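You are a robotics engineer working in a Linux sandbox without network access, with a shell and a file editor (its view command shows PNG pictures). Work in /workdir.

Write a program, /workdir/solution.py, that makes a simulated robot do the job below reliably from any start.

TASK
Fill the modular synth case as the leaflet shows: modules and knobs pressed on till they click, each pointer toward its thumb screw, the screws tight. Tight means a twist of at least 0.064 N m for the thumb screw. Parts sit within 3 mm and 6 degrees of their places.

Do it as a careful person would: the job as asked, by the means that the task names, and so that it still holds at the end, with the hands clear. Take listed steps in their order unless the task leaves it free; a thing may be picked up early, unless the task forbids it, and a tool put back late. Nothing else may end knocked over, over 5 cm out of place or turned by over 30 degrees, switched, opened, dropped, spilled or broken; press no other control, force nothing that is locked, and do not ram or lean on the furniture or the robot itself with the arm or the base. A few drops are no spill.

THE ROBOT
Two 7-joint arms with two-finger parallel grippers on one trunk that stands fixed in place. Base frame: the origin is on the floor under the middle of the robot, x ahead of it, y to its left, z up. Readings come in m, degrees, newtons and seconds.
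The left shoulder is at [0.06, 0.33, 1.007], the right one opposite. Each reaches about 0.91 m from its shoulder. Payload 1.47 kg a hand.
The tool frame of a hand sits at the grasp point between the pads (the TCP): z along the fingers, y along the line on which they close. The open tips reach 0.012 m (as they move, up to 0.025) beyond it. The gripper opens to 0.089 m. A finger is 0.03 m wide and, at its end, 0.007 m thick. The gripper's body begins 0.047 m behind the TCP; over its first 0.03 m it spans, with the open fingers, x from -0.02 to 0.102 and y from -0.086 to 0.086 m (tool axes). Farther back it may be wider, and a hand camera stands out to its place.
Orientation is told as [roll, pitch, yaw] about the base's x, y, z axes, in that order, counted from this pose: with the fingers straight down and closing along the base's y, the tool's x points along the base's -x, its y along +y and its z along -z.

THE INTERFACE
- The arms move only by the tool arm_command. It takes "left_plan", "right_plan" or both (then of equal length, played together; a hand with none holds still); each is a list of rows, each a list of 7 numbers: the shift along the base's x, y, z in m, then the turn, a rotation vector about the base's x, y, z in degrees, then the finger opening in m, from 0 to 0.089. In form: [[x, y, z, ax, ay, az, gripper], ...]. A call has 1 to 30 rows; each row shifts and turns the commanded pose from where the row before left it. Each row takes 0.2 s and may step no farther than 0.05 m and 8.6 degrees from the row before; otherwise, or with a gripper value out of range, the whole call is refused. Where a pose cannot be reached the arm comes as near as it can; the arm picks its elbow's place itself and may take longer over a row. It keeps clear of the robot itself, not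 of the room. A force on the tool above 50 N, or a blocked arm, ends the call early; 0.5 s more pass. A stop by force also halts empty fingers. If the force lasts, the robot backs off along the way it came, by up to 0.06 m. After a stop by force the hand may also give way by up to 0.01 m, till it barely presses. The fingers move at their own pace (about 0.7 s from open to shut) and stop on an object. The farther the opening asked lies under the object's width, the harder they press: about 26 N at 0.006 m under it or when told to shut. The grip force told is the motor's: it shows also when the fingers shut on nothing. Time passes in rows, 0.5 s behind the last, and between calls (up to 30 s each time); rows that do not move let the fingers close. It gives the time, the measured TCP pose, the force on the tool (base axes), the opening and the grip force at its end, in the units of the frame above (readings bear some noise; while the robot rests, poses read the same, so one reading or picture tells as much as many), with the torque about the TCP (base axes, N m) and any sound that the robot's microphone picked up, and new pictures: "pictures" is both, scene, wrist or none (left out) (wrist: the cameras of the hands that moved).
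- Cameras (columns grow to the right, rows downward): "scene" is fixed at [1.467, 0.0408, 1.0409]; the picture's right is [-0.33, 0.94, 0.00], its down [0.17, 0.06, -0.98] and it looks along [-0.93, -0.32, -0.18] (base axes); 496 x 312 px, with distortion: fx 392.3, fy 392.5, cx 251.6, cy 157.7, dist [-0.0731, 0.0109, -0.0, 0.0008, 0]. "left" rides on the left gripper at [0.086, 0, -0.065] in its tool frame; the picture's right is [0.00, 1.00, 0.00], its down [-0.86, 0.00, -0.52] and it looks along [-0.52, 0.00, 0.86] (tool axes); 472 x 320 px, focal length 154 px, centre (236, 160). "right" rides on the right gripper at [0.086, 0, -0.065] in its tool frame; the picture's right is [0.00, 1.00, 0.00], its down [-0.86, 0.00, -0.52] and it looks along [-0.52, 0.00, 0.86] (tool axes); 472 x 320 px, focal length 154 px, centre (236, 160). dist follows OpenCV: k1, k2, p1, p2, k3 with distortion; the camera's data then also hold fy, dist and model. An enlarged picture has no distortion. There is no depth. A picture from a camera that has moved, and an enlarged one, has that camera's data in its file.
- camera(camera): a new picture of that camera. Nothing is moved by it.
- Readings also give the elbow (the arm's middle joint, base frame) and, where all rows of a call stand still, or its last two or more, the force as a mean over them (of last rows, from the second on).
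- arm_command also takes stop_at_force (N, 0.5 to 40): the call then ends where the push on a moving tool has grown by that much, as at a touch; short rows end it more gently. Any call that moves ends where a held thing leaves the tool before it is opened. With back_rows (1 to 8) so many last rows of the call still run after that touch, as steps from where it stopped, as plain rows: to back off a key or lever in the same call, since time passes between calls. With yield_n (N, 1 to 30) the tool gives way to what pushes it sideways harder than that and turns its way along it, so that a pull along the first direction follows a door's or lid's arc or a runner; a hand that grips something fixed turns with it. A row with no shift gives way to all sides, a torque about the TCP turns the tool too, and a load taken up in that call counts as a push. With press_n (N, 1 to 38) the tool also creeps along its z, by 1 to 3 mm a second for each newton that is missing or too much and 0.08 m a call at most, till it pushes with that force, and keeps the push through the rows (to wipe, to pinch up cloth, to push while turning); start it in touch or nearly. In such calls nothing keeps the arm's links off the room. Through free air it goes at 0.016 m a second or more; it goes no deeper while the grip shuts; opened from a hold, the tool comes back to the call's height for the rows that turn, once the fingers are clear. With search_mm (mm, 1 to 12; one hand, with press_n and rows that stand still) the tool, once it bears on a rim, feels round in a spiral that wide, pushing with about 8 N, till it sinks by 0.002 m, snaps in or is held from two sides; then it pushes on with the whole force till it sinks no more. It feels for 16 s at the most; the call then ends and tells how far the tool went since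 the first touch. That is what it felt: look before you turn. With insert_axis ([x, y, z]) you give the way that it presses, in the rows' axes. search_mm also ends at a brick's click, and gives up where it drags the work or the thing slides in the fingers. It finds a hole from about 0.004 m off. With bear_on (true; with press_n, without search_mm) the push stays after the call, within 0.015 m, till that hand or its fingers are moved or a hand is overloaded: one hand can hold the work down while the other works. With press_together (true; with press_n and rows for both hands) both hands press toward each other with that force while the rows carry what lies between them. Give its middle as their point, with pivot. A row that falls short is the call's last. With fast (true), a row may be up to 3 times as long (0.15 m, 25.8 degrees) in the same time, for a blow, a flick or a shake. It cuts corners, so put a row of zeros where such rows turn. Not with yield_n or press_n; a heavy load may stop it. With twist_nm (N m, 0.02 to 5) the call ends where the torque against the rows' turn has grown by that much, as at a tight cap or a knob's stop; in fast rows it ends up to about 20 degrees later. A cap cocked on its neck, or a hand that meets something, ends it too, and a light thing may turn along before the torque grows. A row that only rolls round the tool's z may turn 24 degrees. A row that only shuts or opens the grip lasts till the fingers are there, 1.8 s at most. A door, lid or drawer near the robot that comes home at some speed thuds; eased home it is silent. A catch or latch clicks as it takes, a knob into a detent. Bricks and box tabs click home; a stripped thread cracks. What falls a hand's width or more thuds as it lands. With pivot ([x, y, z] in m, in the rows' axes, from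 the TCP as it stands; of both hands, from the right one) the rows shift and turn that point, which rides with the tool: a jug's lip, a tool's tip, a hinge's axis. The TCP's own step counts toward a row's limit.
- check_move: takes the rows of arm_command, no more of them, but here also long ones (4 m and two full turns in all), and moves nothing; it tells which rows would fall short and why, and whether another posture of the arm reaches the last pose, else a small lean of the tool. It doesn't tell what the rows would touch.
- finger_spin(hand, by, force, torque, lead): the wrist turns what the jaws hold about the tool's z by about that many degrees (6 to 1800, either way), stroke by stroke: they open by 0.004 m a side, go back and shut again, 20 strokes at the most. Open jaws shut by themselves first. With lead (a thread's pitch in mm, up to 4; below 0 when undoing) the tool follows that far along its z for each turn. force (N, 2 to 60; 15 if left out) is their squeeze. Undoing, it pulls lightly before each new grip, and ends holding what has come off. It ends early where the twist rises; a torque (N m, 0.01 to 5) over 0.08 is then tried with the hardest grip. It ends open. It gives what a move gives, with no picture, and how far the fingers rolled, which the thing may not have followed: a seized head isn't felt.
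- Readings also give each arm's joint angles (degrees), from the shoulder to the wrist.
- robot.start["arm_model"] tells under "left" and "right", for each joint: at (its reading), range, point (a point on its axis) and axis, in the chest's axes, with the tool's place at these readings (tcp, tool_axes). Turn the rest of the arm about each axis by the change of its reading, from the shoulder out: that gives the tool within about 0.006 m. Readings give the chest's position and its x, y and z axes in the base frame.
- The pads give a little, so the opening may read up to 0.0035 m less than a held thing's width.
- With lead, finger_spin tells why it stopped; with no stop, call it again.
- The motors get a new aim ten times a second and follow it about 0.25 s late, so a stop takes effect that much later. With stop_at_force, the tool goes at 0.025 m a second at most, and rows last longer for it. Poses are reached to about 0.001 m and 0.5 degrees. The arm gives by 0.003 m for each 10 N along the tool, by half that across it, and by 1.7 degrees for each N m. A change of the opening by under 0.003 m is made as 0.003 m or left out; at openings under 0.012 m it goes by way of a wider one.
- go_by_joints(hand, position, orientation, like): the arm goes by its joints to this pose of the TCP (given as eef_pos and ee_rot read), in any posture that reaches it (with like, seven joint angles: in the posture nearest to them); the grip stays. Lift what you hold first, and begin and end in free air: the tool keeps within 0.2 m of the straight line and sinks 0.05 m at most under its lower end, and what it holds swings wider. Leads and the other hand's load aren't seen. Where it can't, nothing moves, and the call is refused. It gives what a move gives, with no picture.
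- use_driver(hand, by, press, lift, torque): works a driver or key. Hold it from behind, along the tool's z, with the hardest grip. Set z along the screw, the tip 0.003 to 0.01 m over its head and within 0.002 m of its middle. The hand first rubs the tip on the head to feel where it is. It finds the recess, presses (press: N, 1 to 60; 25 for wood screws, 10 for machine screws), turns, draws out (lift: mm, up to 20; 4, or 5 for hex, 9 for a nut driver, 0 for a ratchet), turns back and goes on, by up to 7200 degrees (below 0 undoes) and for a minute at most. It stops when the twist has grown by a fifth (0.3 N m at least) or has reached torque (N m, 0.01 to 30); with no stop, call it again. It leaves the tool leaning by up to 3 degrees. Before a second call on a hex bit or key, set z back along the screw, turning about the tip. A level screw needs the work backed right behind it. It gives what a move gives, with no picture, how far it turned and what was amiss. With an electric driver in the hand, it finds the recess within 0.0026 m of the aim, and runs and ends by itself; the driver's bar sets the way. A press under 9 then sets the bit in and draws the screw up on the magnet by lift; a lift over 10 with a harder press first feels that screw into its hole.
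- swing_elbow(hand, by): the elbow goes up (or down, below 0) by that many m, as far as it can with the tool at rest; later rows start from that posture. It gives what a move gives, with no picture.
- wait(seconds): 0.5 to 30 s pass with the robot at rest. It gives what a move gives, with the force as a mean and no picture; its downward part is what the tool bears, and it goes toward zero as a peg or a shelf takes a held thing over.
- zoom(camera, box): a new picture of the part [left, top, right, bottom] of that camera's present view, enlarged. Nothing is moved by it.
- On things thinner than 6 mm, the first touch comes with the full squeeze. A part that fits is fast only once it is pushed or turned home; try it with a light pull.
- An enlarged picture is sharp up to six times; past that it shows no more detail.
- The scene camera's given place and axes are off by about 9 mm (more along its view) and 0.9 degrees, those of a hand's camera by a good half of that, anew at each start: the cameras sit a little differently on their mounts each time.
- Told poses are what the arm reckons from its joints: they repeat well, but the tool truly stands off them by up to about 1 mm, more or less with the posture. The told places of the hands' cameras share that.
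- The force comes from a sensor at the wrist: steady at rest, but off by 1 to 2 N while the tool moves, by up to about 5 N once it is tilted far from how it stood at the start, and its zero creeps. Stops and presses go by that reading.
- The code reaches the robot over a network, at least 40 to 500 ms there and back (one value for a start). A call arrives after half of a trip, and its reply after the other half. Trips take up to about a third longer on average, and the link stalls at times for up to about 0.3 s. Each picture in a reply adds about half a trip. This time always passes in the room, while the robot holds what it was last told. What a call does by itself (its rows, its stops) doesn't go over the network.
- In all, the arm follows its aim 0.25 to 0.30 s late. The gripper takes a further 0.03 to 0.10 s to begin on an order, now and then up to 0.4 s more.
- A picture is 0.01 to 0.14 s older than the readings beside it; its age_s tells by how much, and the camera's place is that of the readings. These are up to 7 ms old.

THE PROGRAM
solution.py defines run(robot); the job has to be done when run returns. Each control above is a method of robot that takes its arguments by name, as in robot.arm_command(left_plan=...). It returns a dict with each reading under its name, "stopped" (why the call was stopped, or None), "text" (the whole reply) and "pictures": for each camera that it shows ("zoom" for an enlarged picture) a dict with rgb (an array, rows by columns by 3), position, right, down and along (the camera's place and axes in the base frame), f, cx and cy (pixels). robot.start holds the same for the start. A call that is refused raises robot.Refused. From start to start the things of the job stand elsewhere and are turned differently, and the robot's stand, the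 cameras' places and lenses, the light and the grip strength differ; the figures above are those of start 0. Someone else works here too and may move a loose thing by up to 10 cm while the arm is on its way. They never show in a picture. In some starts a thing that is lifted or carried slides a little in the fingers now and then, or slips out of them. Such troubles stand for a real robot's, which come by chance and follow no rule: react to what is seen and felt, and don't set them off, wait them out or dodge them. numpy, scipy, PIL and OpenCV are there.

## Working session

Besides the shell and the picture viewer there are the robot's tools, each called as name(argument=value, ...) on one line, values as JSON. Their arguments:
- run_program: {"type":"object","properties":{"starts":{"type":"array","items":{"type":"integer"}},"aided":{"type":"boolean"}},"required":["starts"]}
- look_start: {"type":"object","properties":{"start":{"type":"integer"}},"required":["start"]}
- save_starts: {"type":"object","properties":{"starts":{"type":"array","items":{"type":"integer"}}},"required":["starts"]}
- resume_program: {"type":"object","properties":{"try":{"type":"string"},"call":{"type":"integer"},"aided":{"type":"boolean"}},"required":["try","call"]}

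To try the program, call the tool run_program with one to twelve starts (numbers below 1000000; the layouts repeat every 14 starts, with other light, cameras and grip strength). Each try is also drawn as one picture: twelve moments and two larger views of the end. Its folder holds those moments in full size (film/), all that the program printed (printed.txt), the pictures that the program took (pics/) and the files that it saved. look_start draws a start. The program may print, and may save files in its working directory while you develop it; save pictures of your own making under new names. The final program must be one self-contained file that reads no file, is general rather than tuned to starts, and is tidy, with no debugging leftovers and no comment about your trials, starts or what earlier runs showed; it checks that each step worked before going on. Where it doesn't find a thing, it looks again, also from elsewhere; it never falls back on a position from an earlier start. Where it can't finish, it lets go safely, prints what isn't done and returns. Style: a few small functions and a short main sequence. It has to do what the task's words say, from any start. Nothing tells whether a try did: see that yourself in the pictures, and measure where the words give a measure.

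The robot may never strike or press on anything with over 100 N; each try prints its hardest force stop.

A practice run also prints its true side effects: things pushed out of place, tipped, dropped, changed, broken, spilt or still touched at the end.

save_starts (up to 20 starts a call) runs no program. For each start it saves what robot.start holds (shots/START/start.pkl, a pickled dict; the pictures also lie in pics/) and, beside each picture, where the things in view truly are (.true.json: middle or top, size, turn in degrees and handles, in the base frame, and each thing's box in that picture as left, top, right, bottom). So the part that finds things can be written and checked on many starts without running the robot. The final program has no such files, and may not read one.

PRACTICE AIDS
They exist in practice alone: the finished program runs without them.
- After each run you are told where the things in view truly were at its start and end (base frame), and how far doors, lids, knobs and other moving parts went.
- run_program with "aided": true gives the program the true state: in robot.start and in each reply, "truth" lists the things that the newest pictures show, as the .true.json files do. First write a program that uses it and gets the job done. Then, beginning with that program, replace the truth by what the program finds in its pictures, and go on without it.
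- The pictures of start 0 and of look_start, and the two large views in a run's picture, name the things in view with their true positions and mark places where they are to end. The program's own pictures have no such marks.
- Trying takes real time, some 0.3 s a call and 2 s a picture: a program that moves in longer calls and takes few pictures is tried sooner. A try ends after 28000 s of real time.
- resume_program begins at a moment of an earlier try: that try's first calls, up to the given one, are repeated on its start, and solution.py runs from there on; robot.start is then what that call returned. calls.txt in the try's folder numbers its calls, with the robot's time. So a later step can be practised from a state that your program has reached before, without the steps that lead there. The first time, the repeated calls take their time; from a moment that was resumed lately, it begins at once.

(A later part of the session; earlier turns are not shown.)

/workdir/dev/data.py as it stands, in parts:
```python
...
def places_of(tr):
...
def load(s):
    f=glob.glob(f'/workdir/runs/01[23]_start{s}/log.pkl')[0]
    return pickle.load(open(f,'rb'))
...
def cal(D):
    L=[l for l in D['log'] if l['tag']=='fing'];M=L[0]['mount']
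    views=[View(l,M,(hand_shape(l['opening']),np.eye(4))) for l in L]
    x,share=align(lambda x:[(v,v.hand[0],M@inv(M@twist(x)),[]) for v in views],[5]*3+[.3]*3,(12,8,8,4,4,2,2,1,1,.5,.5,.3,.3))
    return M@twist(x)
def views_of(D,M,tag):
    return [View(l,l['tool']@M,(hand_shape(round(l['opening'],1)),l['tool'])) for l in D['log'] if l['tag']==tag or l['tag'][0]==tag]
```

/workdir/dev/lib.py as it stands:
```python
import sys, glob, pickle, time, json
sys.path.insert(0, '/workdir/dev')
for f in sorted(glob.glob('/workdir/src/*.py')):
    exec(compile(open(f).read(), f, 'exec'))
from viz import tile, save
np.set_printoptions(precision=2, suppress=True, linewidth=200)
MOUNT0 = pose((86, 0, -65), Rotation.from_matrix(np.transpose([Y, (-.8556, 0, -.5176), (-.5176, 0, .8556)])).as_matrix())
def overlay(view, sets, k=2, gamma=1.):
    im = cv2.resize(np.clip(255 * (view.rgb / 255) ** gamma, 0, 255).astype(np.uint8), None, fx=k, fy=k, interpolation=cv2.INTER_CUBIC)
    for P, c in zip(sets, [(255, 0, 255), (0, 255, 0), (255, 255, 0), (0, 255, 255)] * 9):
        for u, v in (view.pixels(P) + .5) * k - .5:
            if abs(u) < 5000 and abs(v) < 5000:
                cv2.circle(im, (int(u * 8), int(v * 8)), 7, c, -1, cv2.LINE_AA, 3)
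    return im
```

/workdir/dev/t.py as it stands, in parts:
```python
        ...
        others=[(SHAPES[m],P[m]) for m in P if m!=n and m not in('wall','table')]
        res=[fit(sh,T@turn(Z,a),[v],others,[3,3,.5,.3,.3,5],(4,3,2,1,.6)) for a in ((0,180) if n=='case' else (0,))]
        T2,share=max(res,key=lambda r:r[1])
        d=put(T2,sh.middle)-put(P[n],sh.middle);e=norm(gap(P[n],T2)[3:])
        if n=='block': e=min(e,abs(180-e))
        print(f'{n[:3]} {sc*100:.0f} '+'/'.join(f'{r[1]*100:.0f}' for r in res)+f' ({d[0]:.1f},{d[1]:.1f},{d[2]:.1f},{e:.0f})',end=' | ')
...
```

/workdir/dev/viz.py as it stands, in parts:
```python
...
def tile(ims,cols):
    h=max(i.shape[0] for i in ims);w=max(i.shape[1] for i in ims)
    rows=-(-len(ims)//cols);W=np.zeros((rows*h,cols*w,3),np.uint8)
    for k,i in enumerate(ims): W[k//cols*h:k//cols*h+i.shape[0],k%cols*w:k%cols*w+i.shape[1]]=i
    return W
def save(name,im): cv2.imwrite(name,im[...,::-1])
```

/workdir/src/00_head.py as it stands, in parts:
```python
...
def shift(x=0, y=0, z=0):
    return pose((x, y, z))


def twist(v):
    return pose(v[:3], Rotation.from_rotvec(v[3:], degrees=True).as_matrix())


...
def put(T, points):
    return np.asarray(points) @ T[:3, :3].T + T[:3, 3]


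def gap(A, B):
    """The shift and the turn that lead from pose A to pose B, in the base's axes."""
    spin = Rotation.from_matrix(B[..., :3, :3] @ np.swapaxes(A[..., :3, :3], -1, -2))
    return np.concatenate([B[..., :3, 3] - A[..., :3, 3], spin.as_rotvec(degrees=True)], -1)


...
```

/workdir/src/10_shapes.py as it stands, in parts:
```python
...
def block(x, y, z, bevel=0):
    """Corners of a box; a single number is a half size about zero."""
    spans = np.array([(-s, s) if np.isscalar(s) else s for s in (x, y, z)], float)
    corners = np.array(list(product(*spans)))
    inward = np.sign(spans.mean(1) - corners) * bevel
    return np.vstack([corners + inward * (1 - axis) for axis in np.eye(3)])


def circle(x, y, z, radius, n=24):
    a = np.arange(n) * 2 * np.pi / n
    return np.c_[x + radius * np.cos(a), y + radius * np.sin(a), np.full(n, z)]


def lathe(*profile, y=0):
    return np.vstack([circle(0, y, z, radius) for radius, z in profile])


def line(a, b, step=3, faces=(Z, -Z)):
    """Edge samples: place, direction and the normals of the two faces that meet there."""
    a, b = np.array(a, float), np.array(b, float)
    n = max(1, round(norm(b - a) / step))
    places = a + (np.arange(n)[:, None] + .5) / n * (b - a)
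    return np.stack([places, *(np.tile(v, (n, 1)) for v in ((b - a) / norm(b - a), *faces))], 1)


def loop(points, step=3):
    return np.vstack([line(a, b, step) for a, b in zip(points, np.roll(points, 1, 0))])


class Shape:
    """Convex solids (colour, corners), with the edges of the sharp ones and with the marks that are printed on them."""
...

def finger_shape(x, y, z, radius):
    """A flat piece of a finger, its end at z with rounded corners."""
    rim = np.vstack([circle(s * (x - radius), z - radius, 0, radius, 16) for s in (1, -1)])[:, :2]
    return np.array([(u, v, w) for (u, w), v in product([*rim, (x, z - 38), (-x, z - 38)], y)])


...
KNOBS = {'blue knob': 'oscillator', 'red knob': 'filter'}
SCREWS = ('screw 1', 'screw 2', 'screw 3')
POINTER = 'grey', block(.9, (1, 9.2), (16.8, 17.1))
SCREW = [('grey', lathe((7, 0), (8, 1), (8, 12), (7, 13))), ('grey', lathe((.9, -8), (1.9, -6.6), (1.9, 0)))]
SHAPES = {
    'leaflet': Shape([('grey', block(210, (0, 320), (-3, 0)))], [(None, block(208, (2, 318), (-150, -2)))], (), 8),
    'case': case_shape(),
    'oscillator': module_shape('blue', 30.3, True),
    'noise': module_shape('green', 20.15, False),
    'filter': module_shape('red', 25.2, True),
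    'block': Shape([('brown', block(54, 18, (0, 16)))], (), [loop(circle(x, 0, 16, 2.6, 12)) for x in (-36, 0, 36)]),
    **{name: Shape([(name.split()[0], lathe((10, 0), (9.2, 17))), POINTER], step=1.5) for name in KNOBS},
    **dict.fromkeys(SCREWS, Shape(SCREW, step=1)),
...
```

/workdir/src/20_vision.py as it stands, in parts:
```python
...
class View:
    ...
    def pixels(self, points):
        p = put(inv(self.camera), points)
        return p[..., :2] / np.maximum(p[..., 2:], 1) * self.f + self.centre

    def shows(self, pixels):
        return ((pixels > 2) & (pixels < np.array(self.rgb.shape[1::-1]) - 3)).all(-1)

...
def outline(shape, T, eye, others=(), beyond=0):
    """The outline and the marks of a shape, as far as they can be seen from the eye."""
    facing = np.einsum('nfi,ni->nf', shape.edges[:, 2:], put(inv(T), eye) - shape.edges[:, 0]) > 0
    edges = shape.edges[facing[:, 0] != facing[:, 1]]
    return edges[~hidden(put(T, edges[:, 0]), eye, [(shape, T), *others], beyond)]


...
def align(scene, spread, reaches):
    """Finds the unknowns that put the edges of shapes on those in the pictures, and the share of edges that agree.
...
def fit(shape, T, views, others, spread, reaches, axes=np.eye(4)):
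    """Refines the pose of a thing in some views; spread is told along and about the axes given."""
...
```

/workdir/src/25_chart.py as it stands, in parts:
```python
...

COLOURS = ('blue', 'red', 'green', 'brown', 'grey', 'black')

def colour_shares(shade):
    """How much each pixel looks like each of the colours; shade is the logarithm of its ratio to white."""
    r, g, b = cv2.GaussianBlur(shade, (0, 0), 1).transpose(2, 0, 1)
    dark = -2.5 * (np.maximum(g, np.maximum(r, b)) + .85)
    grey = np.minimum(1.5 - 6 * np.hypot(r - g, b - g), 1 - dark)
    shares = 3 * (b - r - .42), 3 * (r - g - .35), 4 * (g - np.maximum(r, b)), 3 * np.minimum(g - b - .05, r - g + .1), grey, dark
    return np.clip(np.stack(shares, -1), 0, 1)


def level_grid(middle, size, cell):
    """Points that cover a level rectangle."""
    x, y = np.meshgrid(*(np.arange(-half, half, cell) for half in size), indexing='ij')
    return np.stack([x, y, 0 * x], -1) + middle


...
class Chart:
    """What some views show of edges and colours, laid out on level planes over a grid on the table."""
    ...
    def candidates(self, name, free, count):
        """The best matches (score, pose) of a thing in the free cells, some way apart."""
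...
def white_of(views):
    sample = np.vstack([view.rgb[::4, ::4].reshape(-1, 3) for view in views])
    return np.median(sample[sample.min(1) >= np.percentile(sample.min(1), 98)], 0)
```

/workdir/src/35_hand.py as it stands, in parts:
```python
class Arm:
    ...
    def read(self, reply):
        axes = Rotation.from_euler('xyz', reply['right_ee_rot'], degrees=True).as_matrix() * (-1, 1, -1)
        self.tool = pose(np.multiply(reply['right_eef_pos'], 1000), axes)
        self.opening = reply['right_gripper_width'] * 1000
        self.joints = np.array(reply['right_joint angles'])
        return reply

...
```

View /workdir/pics/a.png

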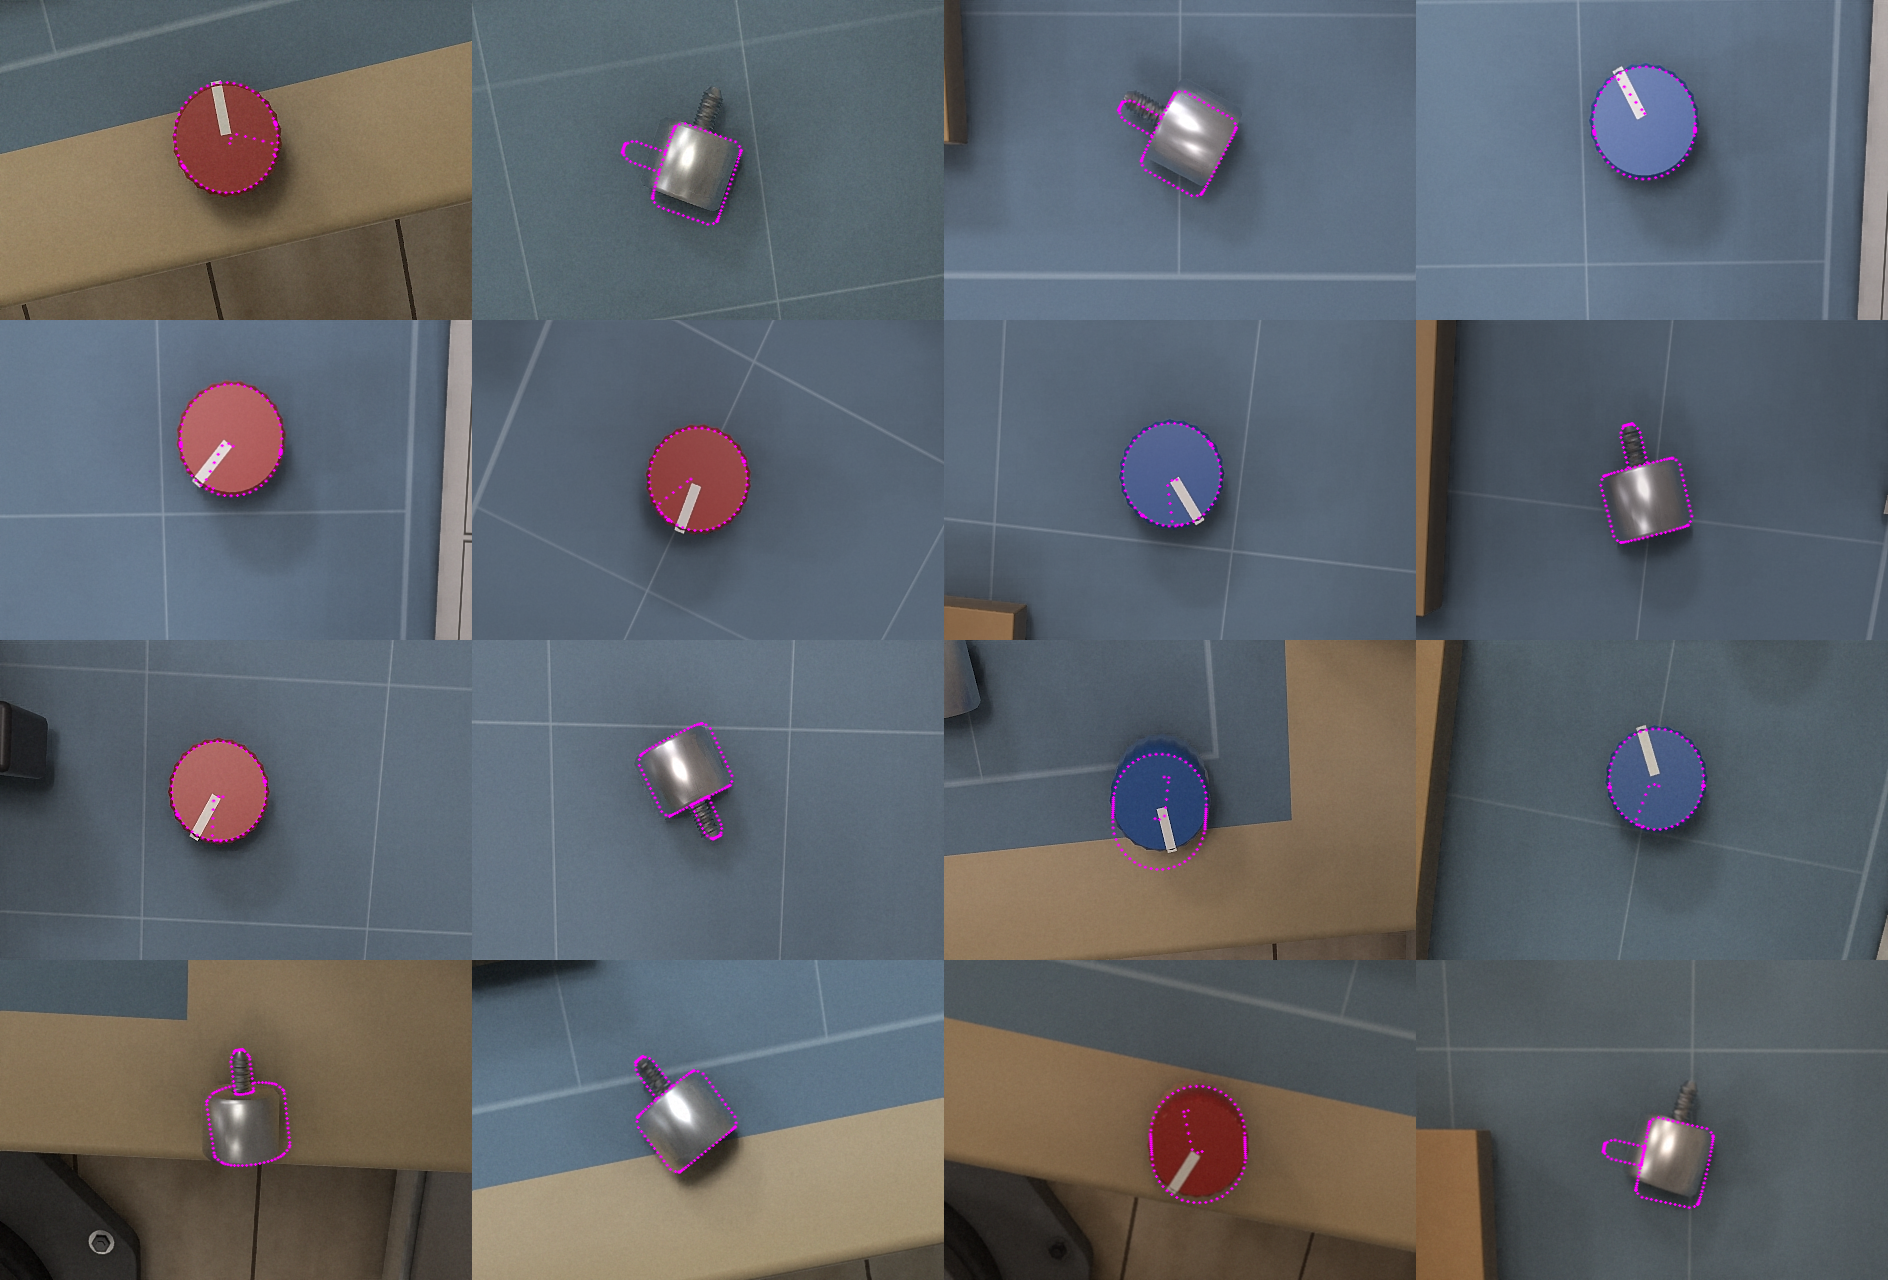

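```bash
cd /workdir && python - <<'EOF'
s=open('src/10_shapes.py').read()
s=s.replace("POINTER = 'grey', block(.9, (1, 9.2), (16.8, 17.1))\n","")
s=s.replace("**{name: Shape([(name.split()[0], lathe((10, 0), (9.2, 17))), POINTER], step=1.5) for name in KNOBS},","**{name: knob_shape(name.split()[0]) for name in KNOBS},")
s=s.replace("def finger_shape","""def knob_shape(colour):
    marks = [line((x, 0, 17.1), (x, 9.2, 17.1), .6) for x in (-.85, .85)] + [loop(circle(0, 0, 17, 9.2))]
    return Shape([(colour, lathe((10, 0), (9.2, 17)))], [('grey', block(.9, (0, 9.2), (16, 17.2)))], marks, 2)


def finger_shape""")
s=s.replace("('grey', lathe((.9, -8)","('steel', lathe((.9, -8)")
open('src/10_shapes.py','w').write(s)
s=open('src/25_chart.py').read()
s=s.replace("'grey', 'black')","'steel', 'grey', 'black')")
s=s.replace('''    grey = np.minimum(1.5 - 6 * np.hypot(r - g, b - g), 1 - dark)
    shares = 3 * (b - r - .42), 3 * (r - g - .35), 4 * (g - np.maximum(r, b)), 3 * np.minimum(g - b - .05, r - g + .1), grey, dark
''','''    plain = 1.5 - 6 * np.hypot(r - g, b - g)
    shares = (3 * (b - r - .42), 3 * (r - g - .35), 4 * (g - np.maximum(r, b)), 3 * np.minimum(g - b - .05, r - g + .1),
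              plain, np.minimum(plain, 1 - dark), dark)
''')
open('src/25_chart.py','w').write(s)
s=open('dev/t.py').read()
s=s.replace("(4,3,2,1,.6))","(2*cell,1.5*cell,1,.6))")
s=s.replace("if n=='block':","if n=='block' or 'screw' in n:").replace("or e>8","or e>4 or norm(d[:2])>2 or share<.55")
open('dev/t.py','w').write(s)
EOF
python dev/t.py 0 1 2 3 4 5 6 7 8 9 10 11 12 | tr '|' '\n' | grep -E "scr|red|blu|noi" | sed 's/== [0-9]* //; s/^ //' | sort | awk '{printf "%s  ", $0} NR%5==0 {print ""}'
```

```text
blu 25 96 (-0.5,0.6,0.0,2)   blu 26 93 (-0.5,-0.3,0.0,1)   blu 34 95 (-0.5,0.6,0.2,1)   blu 36 96 (-0.4,0.5,0.0,1)   blu 39 98 (-0.2,0.2,-0.0,0)   
blu 39 99 (0.4,0.7,0.1,1)   blu 41 90 (0.1,0.4,0.2,1)   blu 42 93 (0.6,-0.1,0.2,0)   blu 45 98 (0.1,0.2,0.1,1)   blu 46 81 (-0.5,0.4,0.0,2)   
blu 46 98 (-0.2,0.0,0.3,1)   blu 49 94 (-0.1,-0.2,0.1,1)   blu 52 85 (-0.2,0.5,0.3,1)   noi 21 71 (-0.0,0.6,-1.2,1)   noi 22 75 (0.4,-0.4,-0.5,0)   
noi 33 70 (1.2,-0.2,-0.9,0)   noi 34 41 (-6.9,-0.7,-0.3,1)   noi 34 77 (1.0,-0.2,-0.4,0)   noi 34 81 (-0.2,-0.1,-1.4,0)   noi 37 46 (0.6,0.0,-0.2,1)   
noi 37 48 (-0.8,-0.3,-0.1,2)   noi 37 86 (-0.7,0.2,-0.9,1)   noi 39 47 (-0.4,2.0,-0.2,2)   noi 41 91 (0.2,-0.2,-1.4,1)   noi 43 55 (-9.9,0.4,-0.3,0)   
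noi 49 73 (0.4,0.4,-0.5,0)   red 38 91 (0.3,0.3,0.2,1)   red 38 99 (-0.4,-0.3,0.1,0)   red 39 91 (0.1,0.7,-0.0,1)   red 42 61 (-0.5,0.3,0.0,3)   
red 43 83 (-0.3,-0.8,0.0,0)   red 44 84 (-0.3,-0.1,0.0,3)   red 44 94 (-0.2,-0.1,0.1,1)   red 46 97 (0.0,-0.8,0.1,1)   red 50 97 (-0.6,0.2,0.2,0)   
red 52 98 (-1.1,0.0,0.0,1)   red 52 99 (0.6,0.2,0.2,1)   red 53 99 (0.2,-0.1,0.0,1)   red 59 91 (0.4,-0.4,0.1,1)   scr 27 88 (-0.2,0.6,0.0,0)   
scr 28 70 (-1.4,0.8,-0.1,1)   scr 28 73 (-1.3,0.5,0.0,1)   scr 28 91 (-0.2,-0.1,-0.0,0)   scr 28 93 (-0.1,0.5,-0.1,0)   scr 29 55 (-0.9,-2.3,-0.1,0)   
scr 29 75 (-0.1,0.2,0.0,0)   scr 29 87 (-0.3,0.4,-0.0,1)   scr 30 64 (0.3,-1.5,0.0,5)   scr 30 69 (-0.5,-1.0,0.1,0)   scr 30 92 (0.2,0.5,0.0,0)   
scr 30 93 (-1.1,0.6,-0.0,0)   scr 31 68 (-0.9,0.3,-0.1,2)   scr 31 70 (-1.4,-0.4,-0.0,1)   scr 32 65 (-1.6,-0.7,-0.0,1)   scr 32 65 (0.7,0.2,-0.1,6)   
scr 32 72 (-1.5,0.1,-0.0,1)   scr 32 72 (-2.6,1.0,-0.1,1)   scr 32 81 (0.0,-0.6,0.1,0)   scr 33 47 (-2.2,-1.3,0.1,10)   scr 33 54 (0.6,0.5,-0.1,7)   
scr 33 63 (-0.6,-2.3,0.0,0)   scr 33 67 (0.2,-1.5,0.1,7)   scr 33 89 (-0.2,-0.1,0.0,0)   scr 33 89 (-0.7,-0.1,-0.1,0)   scr 33 95 (-0.3,-0.2,-0.1,0)   
scr 34 60 (-0.3,-3.2,0.0,8)   scr 35 75 (-1.6,0.9,-0.0,1)   scr 35 91 (0.0,-0.0,0.1,0)   scr 35 95 (0.2,-0.0,0.0,0)   scr 36 89 (-0.5,-0.1,-0.0,0)   
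scr 36 90 (-0.3,-0.7,0.2,1)   scr 36 95 (-0.1,0.8,0.1,0)   scr 37 73 (-1.2,-0.8,0.0,1)   scr 37 86 (0.3,-0.1,-0.0,1)   scr 39 77 (-1.9,-0.5,-0.1,1)   
scr 39 91 (0.5,-0.2,-0.0,1)   scr 40 80 (-1.4,0.5,-0.2,1)   scr 40 86 (-0.7,-0.5,0.0,0)   
```

View /workdir/pics/a.png

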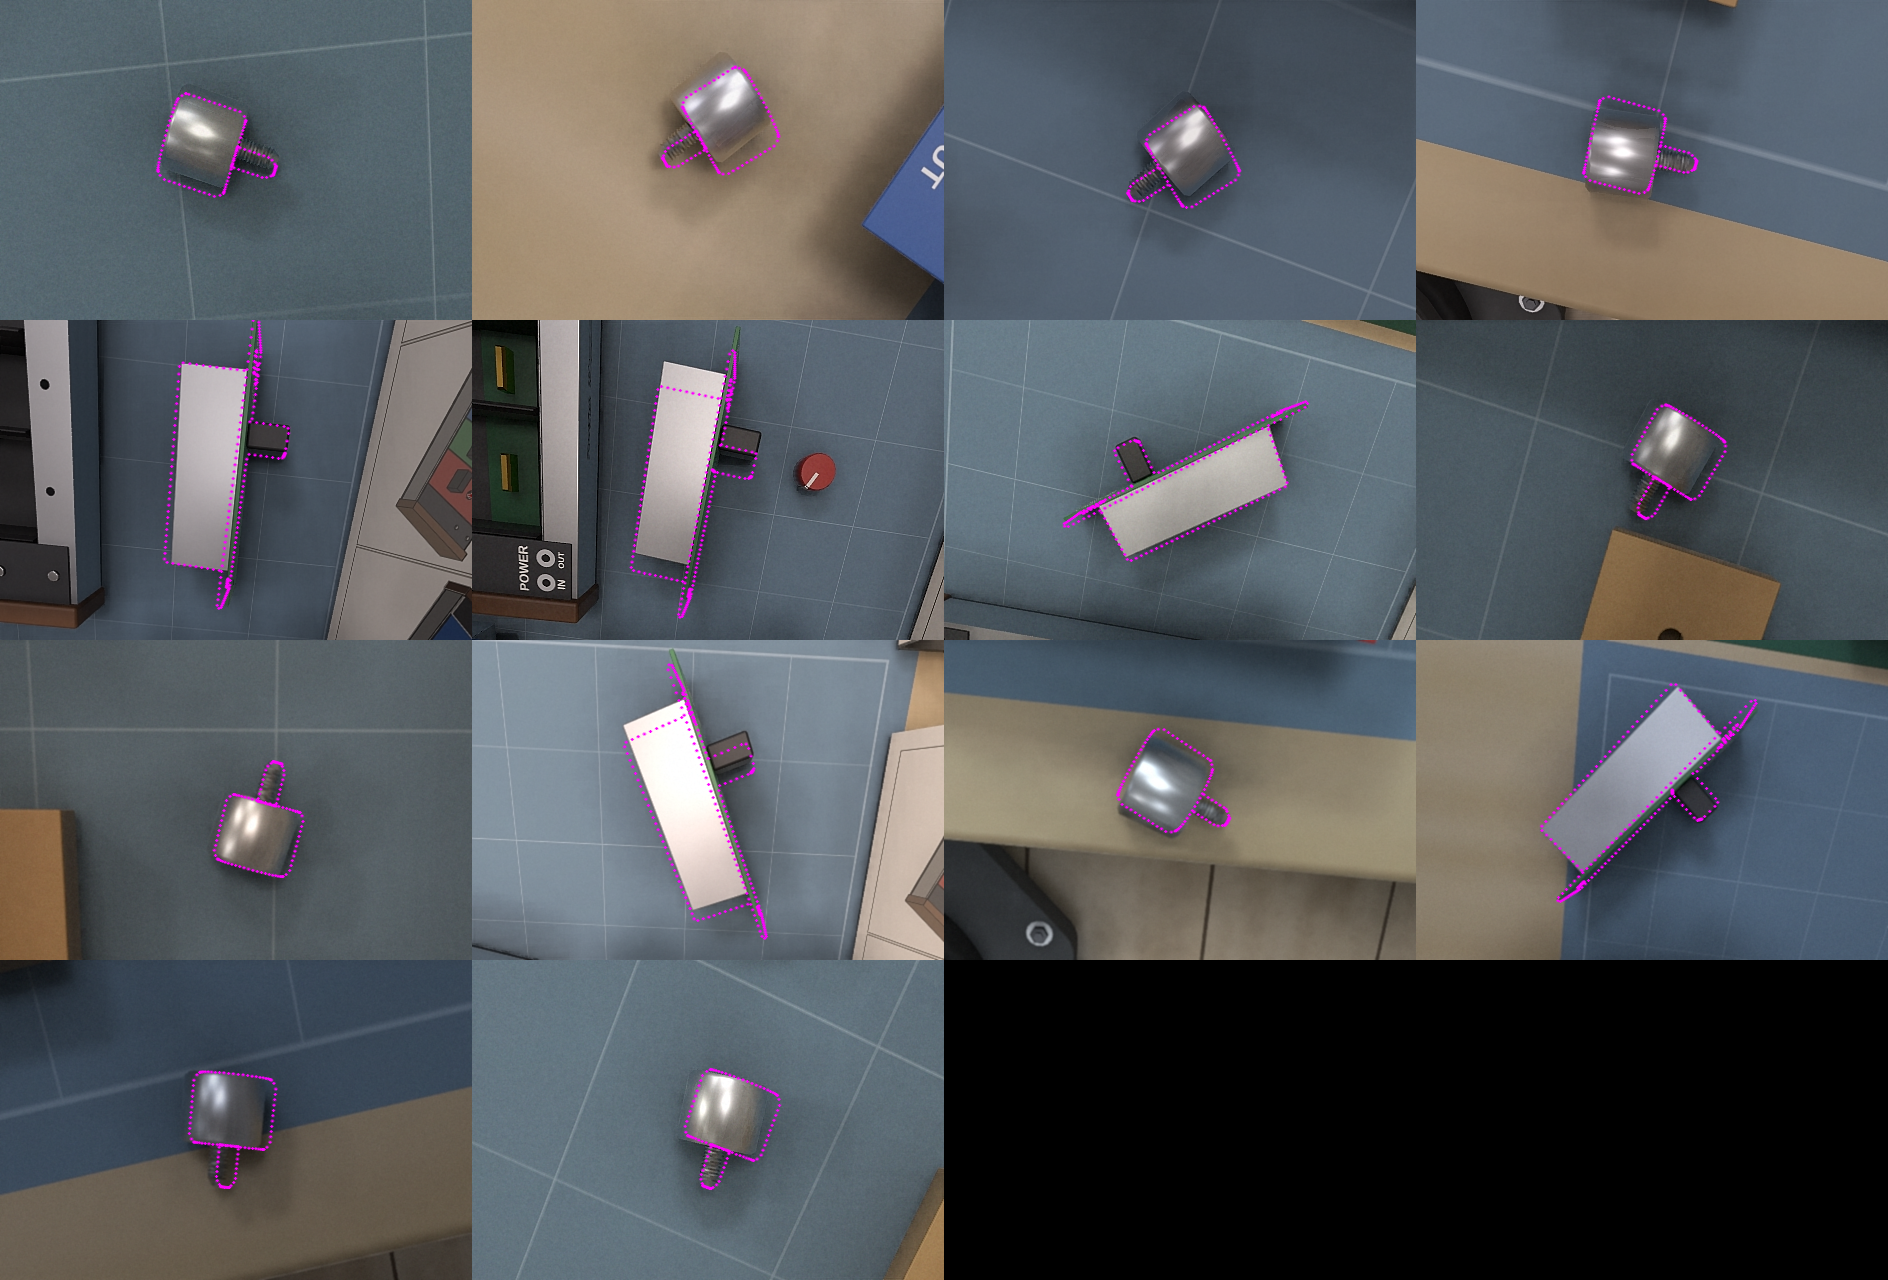

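```bash
cd /workdir && cat > dev/t_joint.py <<'EOF'
from data import *
out={}
for s in range(13):
    D=load(s);M=cal(D);V=views_of(D,M,'survey')+[v for v in views_of(D,M,'close') if v.f<500];F=views_of(D,M,'fing');P=places_of(D['truth']);t0=time.time()
    names=['case','block','oscillator','filter']
    mid={n:shift(*P[n][:3,3]) for n in names}
    def poses(x): return {n:mid[n]@twist(np.r_[x[6+4*i:9+4*i],0,0,x[9+4*i]])@inv(mid[n])@P[n] for i,n in enumerate(names)}
    pairs=[(v,n) for v in V for n in names if v.shows(v.pixels(P[n][:3,3]))]
    def scene(x):
        Q=poses(x);E=inv(twist(x[:6]))
        return [(v,SHAPES[n],v.camera@E@inv(v.camera)@Q[n],[v.hand]) for v,n in pairs]+[(v,v.hand[0],v.camera@E@inv(v.camera)@v.hand[1],[]) for v in F]
    x,share=align(scene,[3]*3+[.5]*3+[2]*16,(3,2,1.5,1,.6,.4))
    out[s]=M@twist(x[:6]),poses(x)
    print(s,round(share,2),gap(M,M@twist(x[:6])),'z',x[8::4],'xy',x[6:8],x[10:12],round(time.time()-t0,1))
pickle.dump(out,open('dev/joint.pkl','wb'))
EOF
python dev/t_joint.py
```

```text
0 0.92 [-0.51  0.22 -0.71  0.07  0.5   0.08] z [-0.49 -1.71 -1.4  -1.16] xy [1.24 0.47] [ 0.11 -0.34] 0.4
1 0.91 [ 0.23 -0.06  0.04  0.02 -0.05 -0.07] z [-0.67 -0.56 -1.06 -1.35] xy [ 1.03 -0.59] [ 0.16 -0.39] 0.5
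2 0.9 [ 0.09 -0.29  0.02 -0.09 -0.04 -0.1 ] z [-0.39 -0.69 -1.79 -1.93] xy [-0.73  0.35] [-0.47  0.12] 0.4
3 0.92 [-0.19 -0.13 -0.33 -0.09  0.17 -0.  ] z [-0.26 -0.77 -0.73 -0.94] xy [ 0.9  -0.45] [ 0.2  -0.19] 0.5
4 0.92 [ 0.08 -0.17 -0.03 -0.1  -0.04 -0.01] z [-0.84 -0.93 -1.15 -1.68] xy [0.23 0.06] [-0.03 -0.04] 0.5
5 0.91 [-0.1  -0.03 -0.25  0.01  0.19 -0.03] z [-0.48 -0.6  -0.82 -0.8 ] xy [0.31 0.18] [ 0.37 -0.29] 0.5
6 0.91 [-0.05  0.38 -0.19  0.1   0.12  0.12] z [ 0.46 -0.06 -0.55 -1.75] xy [0.77 0.01] [0.45 0.37] 0.5
7 0.9 [ 0.01 -0.07 -0.09 -0.1   0.01  0.05] z [-0.76 -0.77 -1.26 -1.23] xy [ 0.12 -0.09] [ 0.07 -0.1 ] 0.5
8 0.91 [-0.24  0.26 -0.47  0.04  0.3   0.11] z [-0.93 -0.86 -1.27 -1.37] xy [ 0.66 -0.46] [ 0.14 -0.05] 0.5
9 0.9 [-0.12 -0.9  -0.36 -0.31  0.21 -0.2 ] z [-0.75 -0.94 -0.82 -1.03] xy [0.63 0.32] [-0.04 -0.14] 0.5
10 0.88 [ 0.41 -0.27 -0.03 -0.18 -0.    0.06] z [-1.52 -0.73 -1.99 -1.78] xy [ 0.61 -0.09] [0.04 0.12] 0.4
11 0.88 [-0.03 -0.02 -0.12  0.06  0.1  -0.07] z [-1.06 -1.01 -1.17 -1.38] xy [ 0.07 -0.35] [-0.24 -0.14] 0.5
12 0.9 [ 0.38  0.15  0.47  0.04 -0.32  0.06] z [-0.8  -0.95 -1.27 -1.25] xy [-0.87  0.69] [-0.26 -0.05] 0.4
```

```bash
cd /workdir && cat > dev/t.py <<'EOF'
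from data import *
J=pickle.load(open('dev/joint.pkl','rb'))
for s in range(13):
    D=load(s);M=D['log'][0]['mount'];M=cal(D);V=views_of(D,M,'survey');F=views_of(D,M,'fing');P=places_of(D['truth'])
    names=['case','block']
    def poses(x): return {n:P[n]@twist(np.r_[x[7+3*i:9+3*i],x[6],0,0,x[9+3*i]]) for i,n in enumerate(names)}
    pairs=[(v,n) for v in V for n in names]
    def scene(x):
        Q=poses(x);E=inv(twist(x[:6]))
        return [(v,SHAPES[n],v.camera@E@inv(v.camera)@Q[n],[v.hand]) for v,n in pairs]+[(v,v.hand[0],v.camera@E@inv(v.camera)@v.hand[1],[]) for v in F]
    x,share=align(scene,[3]*3+[.5]*3+[3]*7,(4,3,2,1.5,1,.6,.4))
    print(s,round(share,2),gap(J[s][0],M@twist(x[:6])),'z',x[6].round(2),(J[s][1]['case'][2,3]-730).round(2))
ims=[]
for s in (2,3,4,7,9,12):
    D=load(s);P=places_of(D['truth'])
    for l,v in zip([l for l in D['log'] if l['tag'][0]=='close'],views_of(D,J[s][0],'close')):
        if 'noise' in l['tag'][1]:
            C=Chart([v],level_grid((*np.array(l['tag'][2][:2])*1000,729.2),[90]*2,2),white_of(views_of(D,M,'survey')))
            (sc,T),=C.candidates('noise',1,1);sh=SHAPES['noise']
            T,share=max((fit(sh,T@shift(y=d),[v],[],[3,3,.01,.01,.01,5],(4,3,1,.6)) for d in(-8,0,8)),key=lambda r:r[1])
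            ims.append(overlay(v,[put(T,outline(sh,T,v.camera[:3,3])[:,0])],2)[:,150:-150])
save('pics/a.png',tile(ims,3))
EOF
python dev/t.py
```

```text
0 0.89 [ 0.14 -0.02  0.2  -0.01 -0.14 -0.  ] z -0.84 -0.49
1 0.92 [-0.06  0.09 -0.03  0.06  0.02 -0.  ] z -0.85 -0.67
2 0.86 [-0.12  0.01 -0.09 -0.    0.06  0.01] z -0.58 -0.39
3 0.92 [ 0.13  0.03  0.2   0.03 -0.12 -0.01] z -0.44 -0.26
4 0.92 [-0.   -0.04 -0.01 -0.03 -0.02  0.  ] z -0.91 -0.84
5 0.91 [-0.06 -0.04 -0.02 -0.02  0.   -0.  ] z -0.25 -0.48
6 0.87 [-0.   -0.28  0.12 -0.1  -0.07 -0.07] z 0.56 0.46
7 0.91 [-0.18  0.11 -0.12  0.09  0.11 -0.01] z -0.96 -0.76
8 0.91 [-0.21 -0.1  -0.09 -0.04  0.08 -0.  ] z -0.93 -0.93
9 0.89 [-0.29 -0.18 -0.12 -0.04  0.09 -0.04] z -0.79 -0.75
10 0.82 [-0.34  0.18  0.07  0.05  0.02  0.01] z -1.68 -1.52
11 0.84 [-0.04 -0.07  0.05 -0.05 -0.06  0.  ] z -0.96 -1.06
12 0.9 [-0.01 -0.    0.03 -0.04 -0.    0.04] z -0.86 -0.8
```

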